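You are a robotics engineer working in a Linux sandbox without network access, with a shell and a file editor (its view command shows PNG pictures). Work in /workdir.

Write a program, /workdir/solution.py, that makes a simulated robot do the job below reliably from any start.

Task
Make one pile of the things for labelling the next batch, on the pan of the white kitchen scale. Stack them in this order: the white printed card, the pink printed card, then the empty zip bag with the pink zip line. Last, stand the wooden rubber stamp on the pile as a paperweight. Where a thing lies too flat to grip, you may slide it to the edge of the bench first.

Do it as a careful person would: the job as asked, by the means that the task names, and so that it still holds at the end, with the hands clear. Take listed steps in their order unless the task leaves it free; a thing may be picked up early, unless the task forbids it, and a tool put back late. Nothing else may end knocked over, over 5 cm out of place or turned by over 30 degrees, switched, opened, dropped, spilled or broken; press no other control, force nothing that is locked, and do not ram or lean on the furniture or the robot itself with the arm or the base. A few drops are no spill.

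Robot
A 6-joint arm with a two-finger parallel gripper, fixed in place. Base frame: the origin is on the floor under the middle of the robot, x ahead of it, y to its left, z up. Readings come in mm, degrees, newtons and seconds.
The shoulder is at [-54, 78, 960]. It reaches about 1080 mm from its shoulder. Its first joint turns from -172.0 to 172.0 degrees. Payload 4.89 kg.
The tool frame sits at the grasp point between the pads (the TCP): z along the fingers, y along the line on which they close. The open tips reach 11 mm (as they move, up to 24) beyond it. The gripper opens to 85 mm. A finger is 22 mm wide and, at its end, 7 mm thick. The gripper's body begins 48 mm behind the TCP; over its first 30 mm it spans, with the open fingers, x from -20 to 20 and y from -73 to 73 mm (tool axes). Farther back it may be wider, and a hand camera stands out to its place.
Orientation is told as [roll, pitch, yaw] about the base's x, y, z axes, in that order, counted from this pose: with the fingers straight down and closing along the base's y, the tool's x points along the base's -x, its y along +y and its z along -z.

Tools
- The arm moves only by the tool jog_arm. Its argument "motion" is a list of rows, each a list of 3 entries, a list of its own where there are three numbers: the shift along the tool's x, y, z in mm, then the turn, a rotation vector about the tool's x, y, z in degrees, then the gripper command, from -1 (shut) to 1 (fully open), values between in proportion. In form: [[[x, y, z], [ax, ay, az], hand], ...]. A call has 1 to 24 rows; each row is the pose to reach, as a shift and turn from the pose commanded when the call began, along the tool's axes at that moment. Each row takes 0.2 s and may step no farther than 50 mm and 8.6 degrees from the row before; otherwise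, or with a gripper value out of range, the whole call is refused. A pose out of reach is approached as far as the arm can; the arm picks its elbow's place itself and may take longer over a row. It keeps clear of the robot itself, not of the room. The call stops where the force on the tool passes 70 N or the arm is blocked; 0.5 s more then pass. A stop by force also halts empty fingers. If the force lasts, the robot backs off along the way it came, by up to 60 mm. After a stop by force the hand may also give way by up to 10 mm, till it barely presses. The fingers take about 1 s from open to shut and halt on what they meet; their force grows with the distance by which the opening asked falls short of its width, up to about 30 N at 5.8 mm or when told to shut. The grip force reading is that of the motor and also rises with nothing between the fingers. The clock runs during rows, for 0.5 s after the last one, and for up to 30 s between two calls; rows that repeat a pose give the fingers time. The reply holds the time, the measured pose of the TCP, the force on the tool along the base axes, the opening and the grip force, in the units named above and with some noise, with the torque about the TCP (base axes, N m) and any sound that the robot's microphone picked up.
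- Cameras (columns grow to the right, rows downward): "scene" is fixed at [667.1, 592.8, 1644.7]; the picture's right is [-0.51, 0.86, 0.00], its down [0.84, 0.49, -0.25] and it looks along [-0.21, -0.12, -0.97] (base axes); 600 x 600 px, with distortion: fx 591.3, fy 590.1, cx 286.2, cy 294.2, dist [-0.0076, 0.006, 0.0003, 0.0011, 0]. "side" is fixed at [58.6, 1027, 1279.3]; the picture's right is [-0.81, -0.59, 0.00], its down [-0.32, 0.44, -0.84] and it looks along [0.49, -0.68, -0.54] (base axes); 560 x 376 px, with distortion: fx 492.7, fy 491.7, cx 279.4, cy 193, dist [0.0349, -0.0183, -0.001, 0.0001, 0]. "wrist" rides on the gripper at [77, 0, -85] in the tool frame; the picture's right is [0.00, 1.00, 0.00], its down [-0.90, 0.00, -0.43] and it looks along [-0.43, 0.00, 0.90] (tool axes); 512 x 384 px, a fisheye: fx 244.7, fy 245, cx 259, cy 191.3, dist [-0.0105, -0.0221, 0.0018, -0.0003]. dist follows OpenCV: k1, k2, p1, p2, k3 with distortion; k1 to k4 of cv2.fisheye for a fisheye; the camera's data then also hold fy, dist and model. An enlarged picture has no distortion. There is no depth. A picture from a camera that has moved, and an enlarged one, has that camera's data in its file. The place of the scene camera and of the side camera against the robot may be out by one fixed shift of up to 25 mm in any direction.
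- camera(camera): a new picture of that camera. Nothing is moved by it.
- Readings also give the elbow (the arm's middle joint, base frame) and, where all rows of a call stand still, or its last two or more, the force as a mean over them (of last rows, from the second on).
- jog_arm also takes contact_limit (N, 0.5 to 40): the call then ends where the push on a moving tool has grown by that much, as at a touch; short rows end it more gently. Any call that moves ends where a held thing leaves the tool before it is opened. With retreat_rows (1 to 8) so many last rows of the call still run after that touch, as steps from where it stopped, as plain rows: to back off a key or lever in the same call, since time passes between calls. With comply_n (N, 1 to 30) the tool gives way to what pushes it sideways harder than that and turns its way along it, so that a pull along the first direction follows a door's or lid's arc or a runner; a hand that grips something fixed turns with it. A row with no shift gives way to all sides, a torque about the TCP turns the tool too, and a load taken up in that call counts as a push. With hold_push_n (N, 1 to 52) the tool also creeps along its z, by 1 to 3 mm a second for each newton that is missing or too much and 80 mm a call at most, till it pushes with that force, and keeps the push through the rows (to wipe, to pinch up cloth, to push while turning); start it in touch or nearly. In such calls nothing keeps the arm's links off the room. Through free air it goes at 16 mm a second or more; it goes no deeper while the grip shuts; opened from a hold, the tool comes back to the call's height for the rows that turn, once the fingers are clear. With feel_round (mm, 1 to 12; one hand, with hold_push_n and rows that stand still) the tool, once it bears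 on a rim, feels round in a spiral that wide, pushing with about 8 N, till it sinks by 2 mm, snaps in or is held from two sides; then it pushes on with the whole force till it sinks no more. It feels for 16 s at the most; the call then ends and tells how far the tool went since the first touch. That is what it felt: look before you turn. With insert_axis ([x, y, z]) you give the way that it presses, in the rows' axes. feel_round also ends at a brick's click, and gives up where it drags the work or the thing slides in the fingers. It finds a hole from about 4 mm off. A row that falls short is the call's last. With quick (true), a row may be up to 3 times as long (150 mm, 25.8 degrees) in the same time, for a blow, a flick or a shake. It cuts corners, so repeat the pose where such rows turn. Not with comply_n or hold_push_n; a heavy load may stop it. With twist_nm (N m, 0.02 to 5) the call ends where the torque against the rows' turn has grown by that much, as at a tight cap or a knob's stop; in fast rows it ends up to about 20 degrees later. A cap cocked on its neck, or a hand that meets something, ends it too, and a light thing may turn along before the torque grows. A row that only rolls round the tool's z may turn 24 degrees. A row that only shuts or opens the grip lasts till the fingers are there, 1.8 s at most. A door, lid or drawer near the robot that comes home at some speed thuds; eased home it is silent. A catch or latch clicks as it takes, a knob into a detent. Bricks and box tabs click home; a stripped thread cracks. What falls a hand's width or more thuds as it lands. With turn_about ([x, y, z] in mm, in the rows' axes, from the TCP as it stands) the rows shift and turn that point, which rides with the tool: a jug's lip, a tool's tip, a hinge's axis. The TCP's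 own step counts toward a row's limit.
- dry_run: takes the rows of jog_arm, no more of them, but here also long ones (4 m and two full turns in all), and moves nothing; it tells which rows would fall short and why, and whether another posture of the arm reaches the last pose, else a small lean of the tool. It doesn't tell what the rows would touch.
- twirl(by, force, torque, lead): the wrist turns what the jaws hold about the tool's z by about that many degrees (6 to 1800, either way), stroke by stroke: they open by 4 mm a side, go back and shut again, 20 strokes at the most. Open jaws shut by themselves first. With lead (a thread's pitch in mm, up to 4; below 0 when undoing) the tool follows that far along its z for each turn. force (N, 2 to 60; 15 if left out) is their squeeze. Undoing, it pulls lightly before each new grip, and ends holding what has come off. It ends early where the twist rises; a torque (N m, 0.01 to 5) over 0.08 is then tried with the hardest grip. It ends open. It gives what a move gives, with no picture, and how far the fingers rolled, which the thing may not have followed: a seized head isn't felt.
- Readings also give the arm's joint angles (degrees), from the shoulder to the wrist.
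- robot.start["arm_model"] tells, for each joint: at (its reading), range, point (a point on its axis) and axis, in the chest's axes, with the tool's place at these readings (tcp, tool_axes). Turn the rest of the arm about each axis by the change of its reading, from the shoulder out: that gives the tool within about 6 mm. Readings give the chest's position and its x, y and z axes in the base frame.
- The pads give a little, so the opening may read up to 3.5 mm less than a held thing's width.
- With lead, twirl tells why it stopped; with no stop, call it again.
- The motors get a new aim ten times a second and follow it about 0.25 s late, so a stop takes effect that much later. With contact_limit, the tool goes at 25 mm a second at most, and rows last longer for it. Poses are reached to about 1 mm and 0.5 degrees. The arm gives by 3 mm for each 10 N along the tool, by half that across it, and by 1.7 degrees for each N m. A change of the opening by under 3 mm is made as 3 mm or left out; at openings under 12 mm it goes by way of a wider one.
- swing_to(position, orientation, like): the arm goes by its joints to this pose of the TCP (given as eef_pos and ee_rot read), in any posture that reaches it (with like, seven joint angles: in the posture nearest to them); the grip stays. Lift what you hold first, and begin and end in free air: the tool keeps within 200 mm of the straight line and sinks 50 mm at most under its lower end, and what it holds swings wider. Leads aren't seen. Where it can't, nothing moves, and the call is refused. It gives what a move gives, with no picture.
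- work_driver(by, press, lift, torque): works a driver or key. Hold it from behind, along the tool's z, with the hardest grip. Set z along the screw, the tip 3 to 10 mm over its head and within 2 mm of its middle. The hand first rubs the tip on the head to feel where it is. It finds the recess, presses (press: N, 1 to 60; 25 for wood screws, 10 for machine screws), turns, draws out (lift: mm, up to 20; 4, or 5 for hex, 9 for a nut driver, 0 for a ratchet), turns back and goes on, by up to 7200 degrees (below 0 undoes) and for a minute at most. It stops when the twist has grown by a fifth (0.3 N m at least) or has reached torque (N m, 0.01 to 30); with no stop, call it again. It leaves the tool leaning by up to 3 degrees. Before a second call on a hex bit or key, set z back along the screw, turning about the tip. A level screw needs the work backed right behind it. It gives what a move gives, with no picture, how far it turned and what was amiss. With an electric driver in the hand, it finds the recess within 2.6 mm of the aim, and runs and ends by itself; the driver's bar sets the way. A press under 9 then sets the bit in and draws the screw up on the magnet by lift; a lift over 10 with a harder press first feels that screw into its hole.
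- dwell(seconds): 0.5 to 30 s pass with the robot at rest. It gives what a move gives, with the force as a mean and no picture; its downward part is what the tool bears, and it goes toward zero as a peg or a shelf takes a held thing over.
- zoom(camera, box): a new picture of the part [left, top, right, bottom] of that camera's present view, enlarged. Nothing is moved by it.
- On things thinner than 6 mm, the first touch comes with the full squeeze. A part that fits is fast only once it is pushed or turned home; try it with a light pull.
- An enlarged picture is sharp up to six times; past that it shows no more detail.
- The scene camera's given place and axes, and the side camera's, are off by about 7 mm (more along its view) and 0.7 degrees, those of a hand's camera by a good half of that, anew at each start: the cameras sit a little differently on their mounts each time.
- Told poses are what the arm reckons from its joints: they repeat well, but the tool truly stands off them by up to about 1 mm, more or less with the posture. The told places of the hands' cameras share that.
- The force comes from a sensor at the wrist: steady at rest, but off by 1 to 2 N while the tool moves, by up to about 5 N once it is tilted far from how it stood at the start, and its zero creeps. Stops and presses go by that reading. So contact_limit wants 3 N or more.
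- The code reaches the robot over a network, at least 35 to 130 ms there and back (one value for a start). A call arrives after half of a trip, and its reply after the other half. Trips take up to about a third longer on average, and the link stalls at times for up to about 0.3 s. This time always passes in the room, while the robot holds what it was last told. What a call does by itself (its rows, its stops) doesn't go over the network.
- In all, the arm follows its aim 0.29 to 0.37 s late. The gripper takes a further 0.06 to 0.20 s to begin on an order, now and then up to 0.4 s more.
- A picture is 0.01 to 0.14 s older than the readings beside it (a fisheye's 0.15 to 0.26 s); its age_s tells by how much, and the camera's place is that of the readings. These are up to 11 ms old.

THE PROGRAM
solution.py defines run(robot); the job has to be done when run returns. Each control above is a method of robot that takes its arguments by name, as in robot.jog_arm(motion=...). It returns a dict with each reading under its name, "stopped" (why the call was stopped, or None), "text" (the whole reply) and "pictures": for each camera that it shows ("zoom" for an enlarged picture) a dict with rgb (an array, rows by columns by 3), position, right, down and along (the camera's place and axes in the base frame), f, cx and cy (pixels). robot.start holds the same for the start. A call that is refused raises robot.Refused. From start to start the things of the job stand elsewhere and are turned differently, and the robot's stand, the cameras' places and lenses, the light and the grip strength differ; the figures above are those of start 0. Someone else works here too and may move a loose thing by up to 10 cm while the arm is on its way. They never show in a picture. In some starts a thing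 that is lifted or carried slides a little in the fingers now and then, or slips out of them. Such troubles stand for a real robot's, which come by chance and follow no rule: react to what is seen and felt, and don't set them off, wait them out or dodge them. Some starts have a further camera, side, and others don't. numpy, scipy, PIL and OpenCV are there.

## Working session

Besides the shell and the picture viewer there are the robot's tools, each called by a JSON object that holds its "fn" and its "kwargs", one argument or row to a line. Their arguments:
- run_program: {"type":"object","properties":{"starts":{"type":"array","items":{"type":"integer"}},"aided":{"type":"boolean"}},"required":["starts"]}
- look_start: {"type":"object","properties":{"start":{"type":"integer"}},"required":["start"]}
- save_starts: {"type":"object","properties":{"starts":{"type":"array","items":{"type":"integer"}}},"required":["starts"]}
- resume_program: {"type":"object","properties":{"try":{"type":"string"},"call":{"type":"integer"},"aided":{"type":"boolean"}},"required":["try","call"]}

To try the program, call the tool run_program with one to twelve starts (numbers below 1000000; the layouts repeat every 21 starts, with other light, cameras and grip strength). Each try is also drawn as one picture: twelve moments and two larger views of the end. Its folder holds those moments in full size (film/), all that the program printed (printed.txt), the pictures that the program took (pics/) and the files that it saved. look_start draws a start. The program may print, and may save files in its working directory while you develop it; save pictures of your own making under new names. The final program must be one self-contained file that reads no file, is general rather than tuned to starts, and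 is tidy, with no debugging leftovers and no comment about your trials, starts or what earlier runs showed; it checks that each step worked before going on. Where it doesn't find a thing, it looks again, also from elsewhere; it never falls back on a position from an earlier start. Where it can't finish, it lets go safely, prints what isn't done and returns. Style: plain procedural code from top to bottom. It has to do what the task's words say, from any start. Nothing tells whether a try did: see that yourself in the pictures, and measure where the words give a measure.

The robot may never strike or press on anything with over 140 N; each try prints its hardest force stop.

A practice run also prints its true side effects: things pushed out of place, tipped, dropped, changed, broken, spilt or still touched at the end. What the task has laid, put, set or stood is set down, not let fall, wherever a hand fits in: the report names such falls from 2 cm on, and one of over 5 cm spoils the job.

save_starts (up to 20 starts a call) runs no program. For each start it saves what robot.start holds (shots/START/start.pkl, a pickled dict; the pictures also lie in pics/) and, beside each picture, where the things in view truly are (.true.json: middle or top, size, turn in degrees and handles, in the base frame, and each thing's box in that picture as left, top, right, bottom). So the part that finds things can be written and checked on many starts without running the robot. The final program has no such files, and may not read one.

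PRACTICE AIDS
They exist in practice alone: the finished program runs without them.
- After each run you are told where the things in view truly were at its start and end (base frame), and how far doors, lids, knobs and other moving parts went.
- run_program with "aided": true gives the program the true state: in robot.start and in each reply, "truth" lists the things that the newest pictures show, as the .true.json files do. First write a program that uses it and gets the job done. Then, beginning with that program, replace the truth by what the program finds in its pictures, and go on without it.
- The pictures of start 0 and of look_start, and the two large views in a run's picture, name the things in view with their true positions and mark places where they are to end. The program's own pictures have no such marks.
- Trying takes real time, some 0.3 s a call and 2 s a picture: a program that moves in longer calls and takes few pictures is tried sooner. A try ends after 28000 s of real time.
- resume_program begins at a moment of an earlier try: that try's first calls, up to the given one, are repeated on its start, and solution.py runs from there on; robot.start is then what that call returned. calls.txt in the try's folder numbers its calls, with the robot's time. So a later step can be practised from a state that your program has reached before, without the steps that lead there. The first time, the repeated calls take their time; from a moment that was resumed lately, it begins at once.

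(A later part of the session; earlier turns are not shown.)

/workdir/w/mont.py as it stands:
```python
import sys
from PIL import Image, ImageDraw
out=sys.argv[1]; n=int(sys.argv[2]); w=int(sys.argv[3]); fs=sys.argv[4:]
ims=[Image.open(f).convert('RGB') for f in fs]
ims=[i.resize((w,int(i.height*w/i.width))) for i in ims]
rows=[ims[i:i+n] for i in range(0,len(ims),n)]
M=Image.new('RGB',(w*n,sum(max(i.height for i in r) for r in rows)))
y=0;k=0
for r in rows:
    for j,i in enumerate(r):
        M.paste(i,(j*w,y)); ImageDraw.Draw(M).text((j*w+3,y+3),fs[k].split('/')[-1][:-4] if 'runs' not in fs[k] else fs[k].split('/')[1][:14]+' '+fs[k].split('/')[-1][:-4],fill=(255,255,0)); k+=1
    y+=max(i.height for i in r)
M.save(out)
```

View /tmp/ends.png

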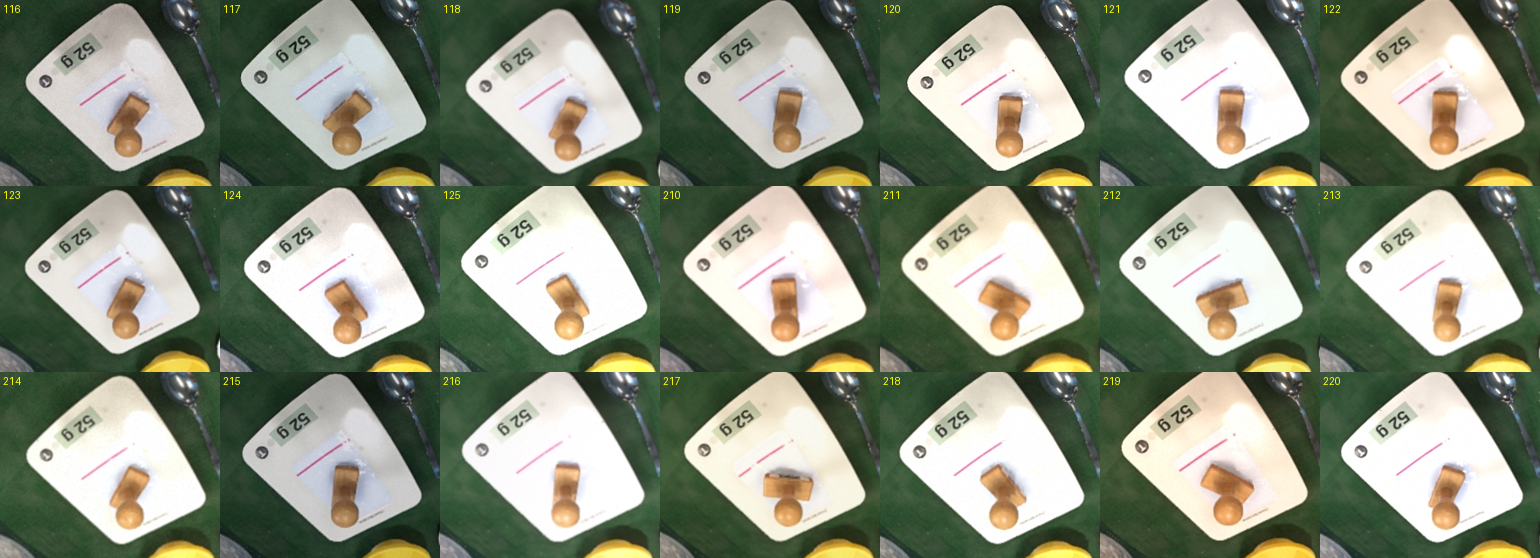

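View /tmp/tl.png

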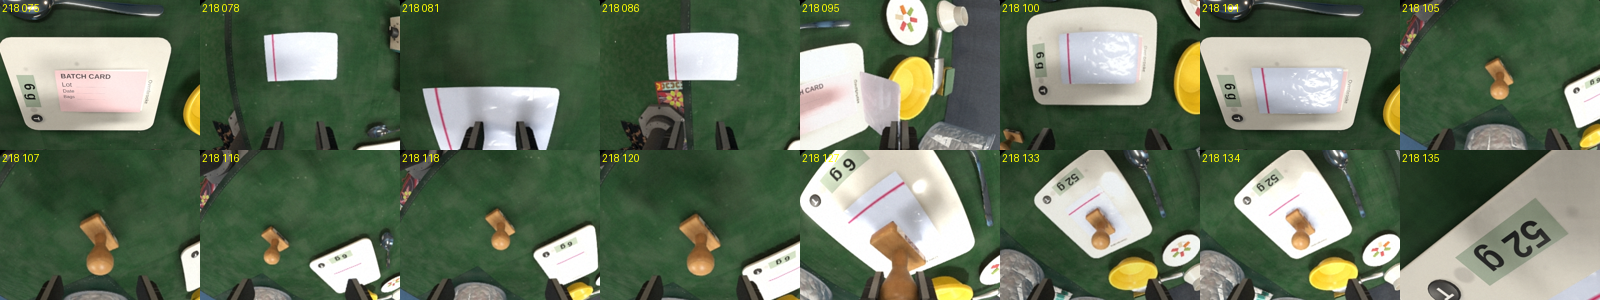

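```bash
cd /workdir && python w/mont.py /tmp/m.png 5 310 $(ls runs/035_start122/pics/*_wrist.png | sed -n 6,10p) $(ls runs/036_start218/pics/*_wrist.png | sed -n 6,10p)
```

```text
(no output)
```

View /tmp/m.png

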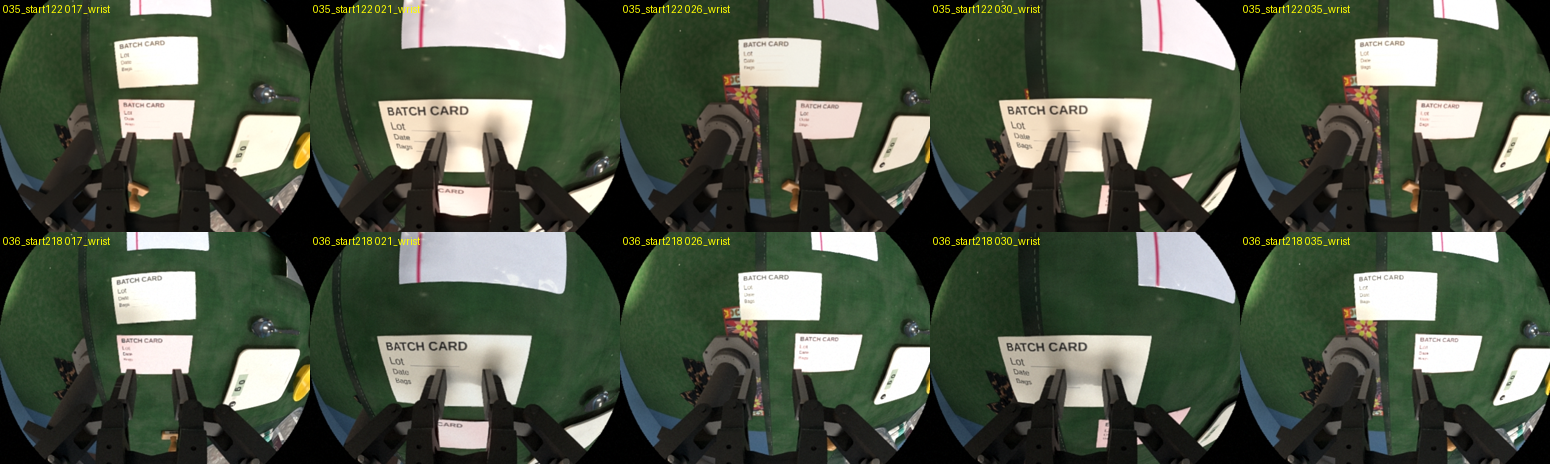

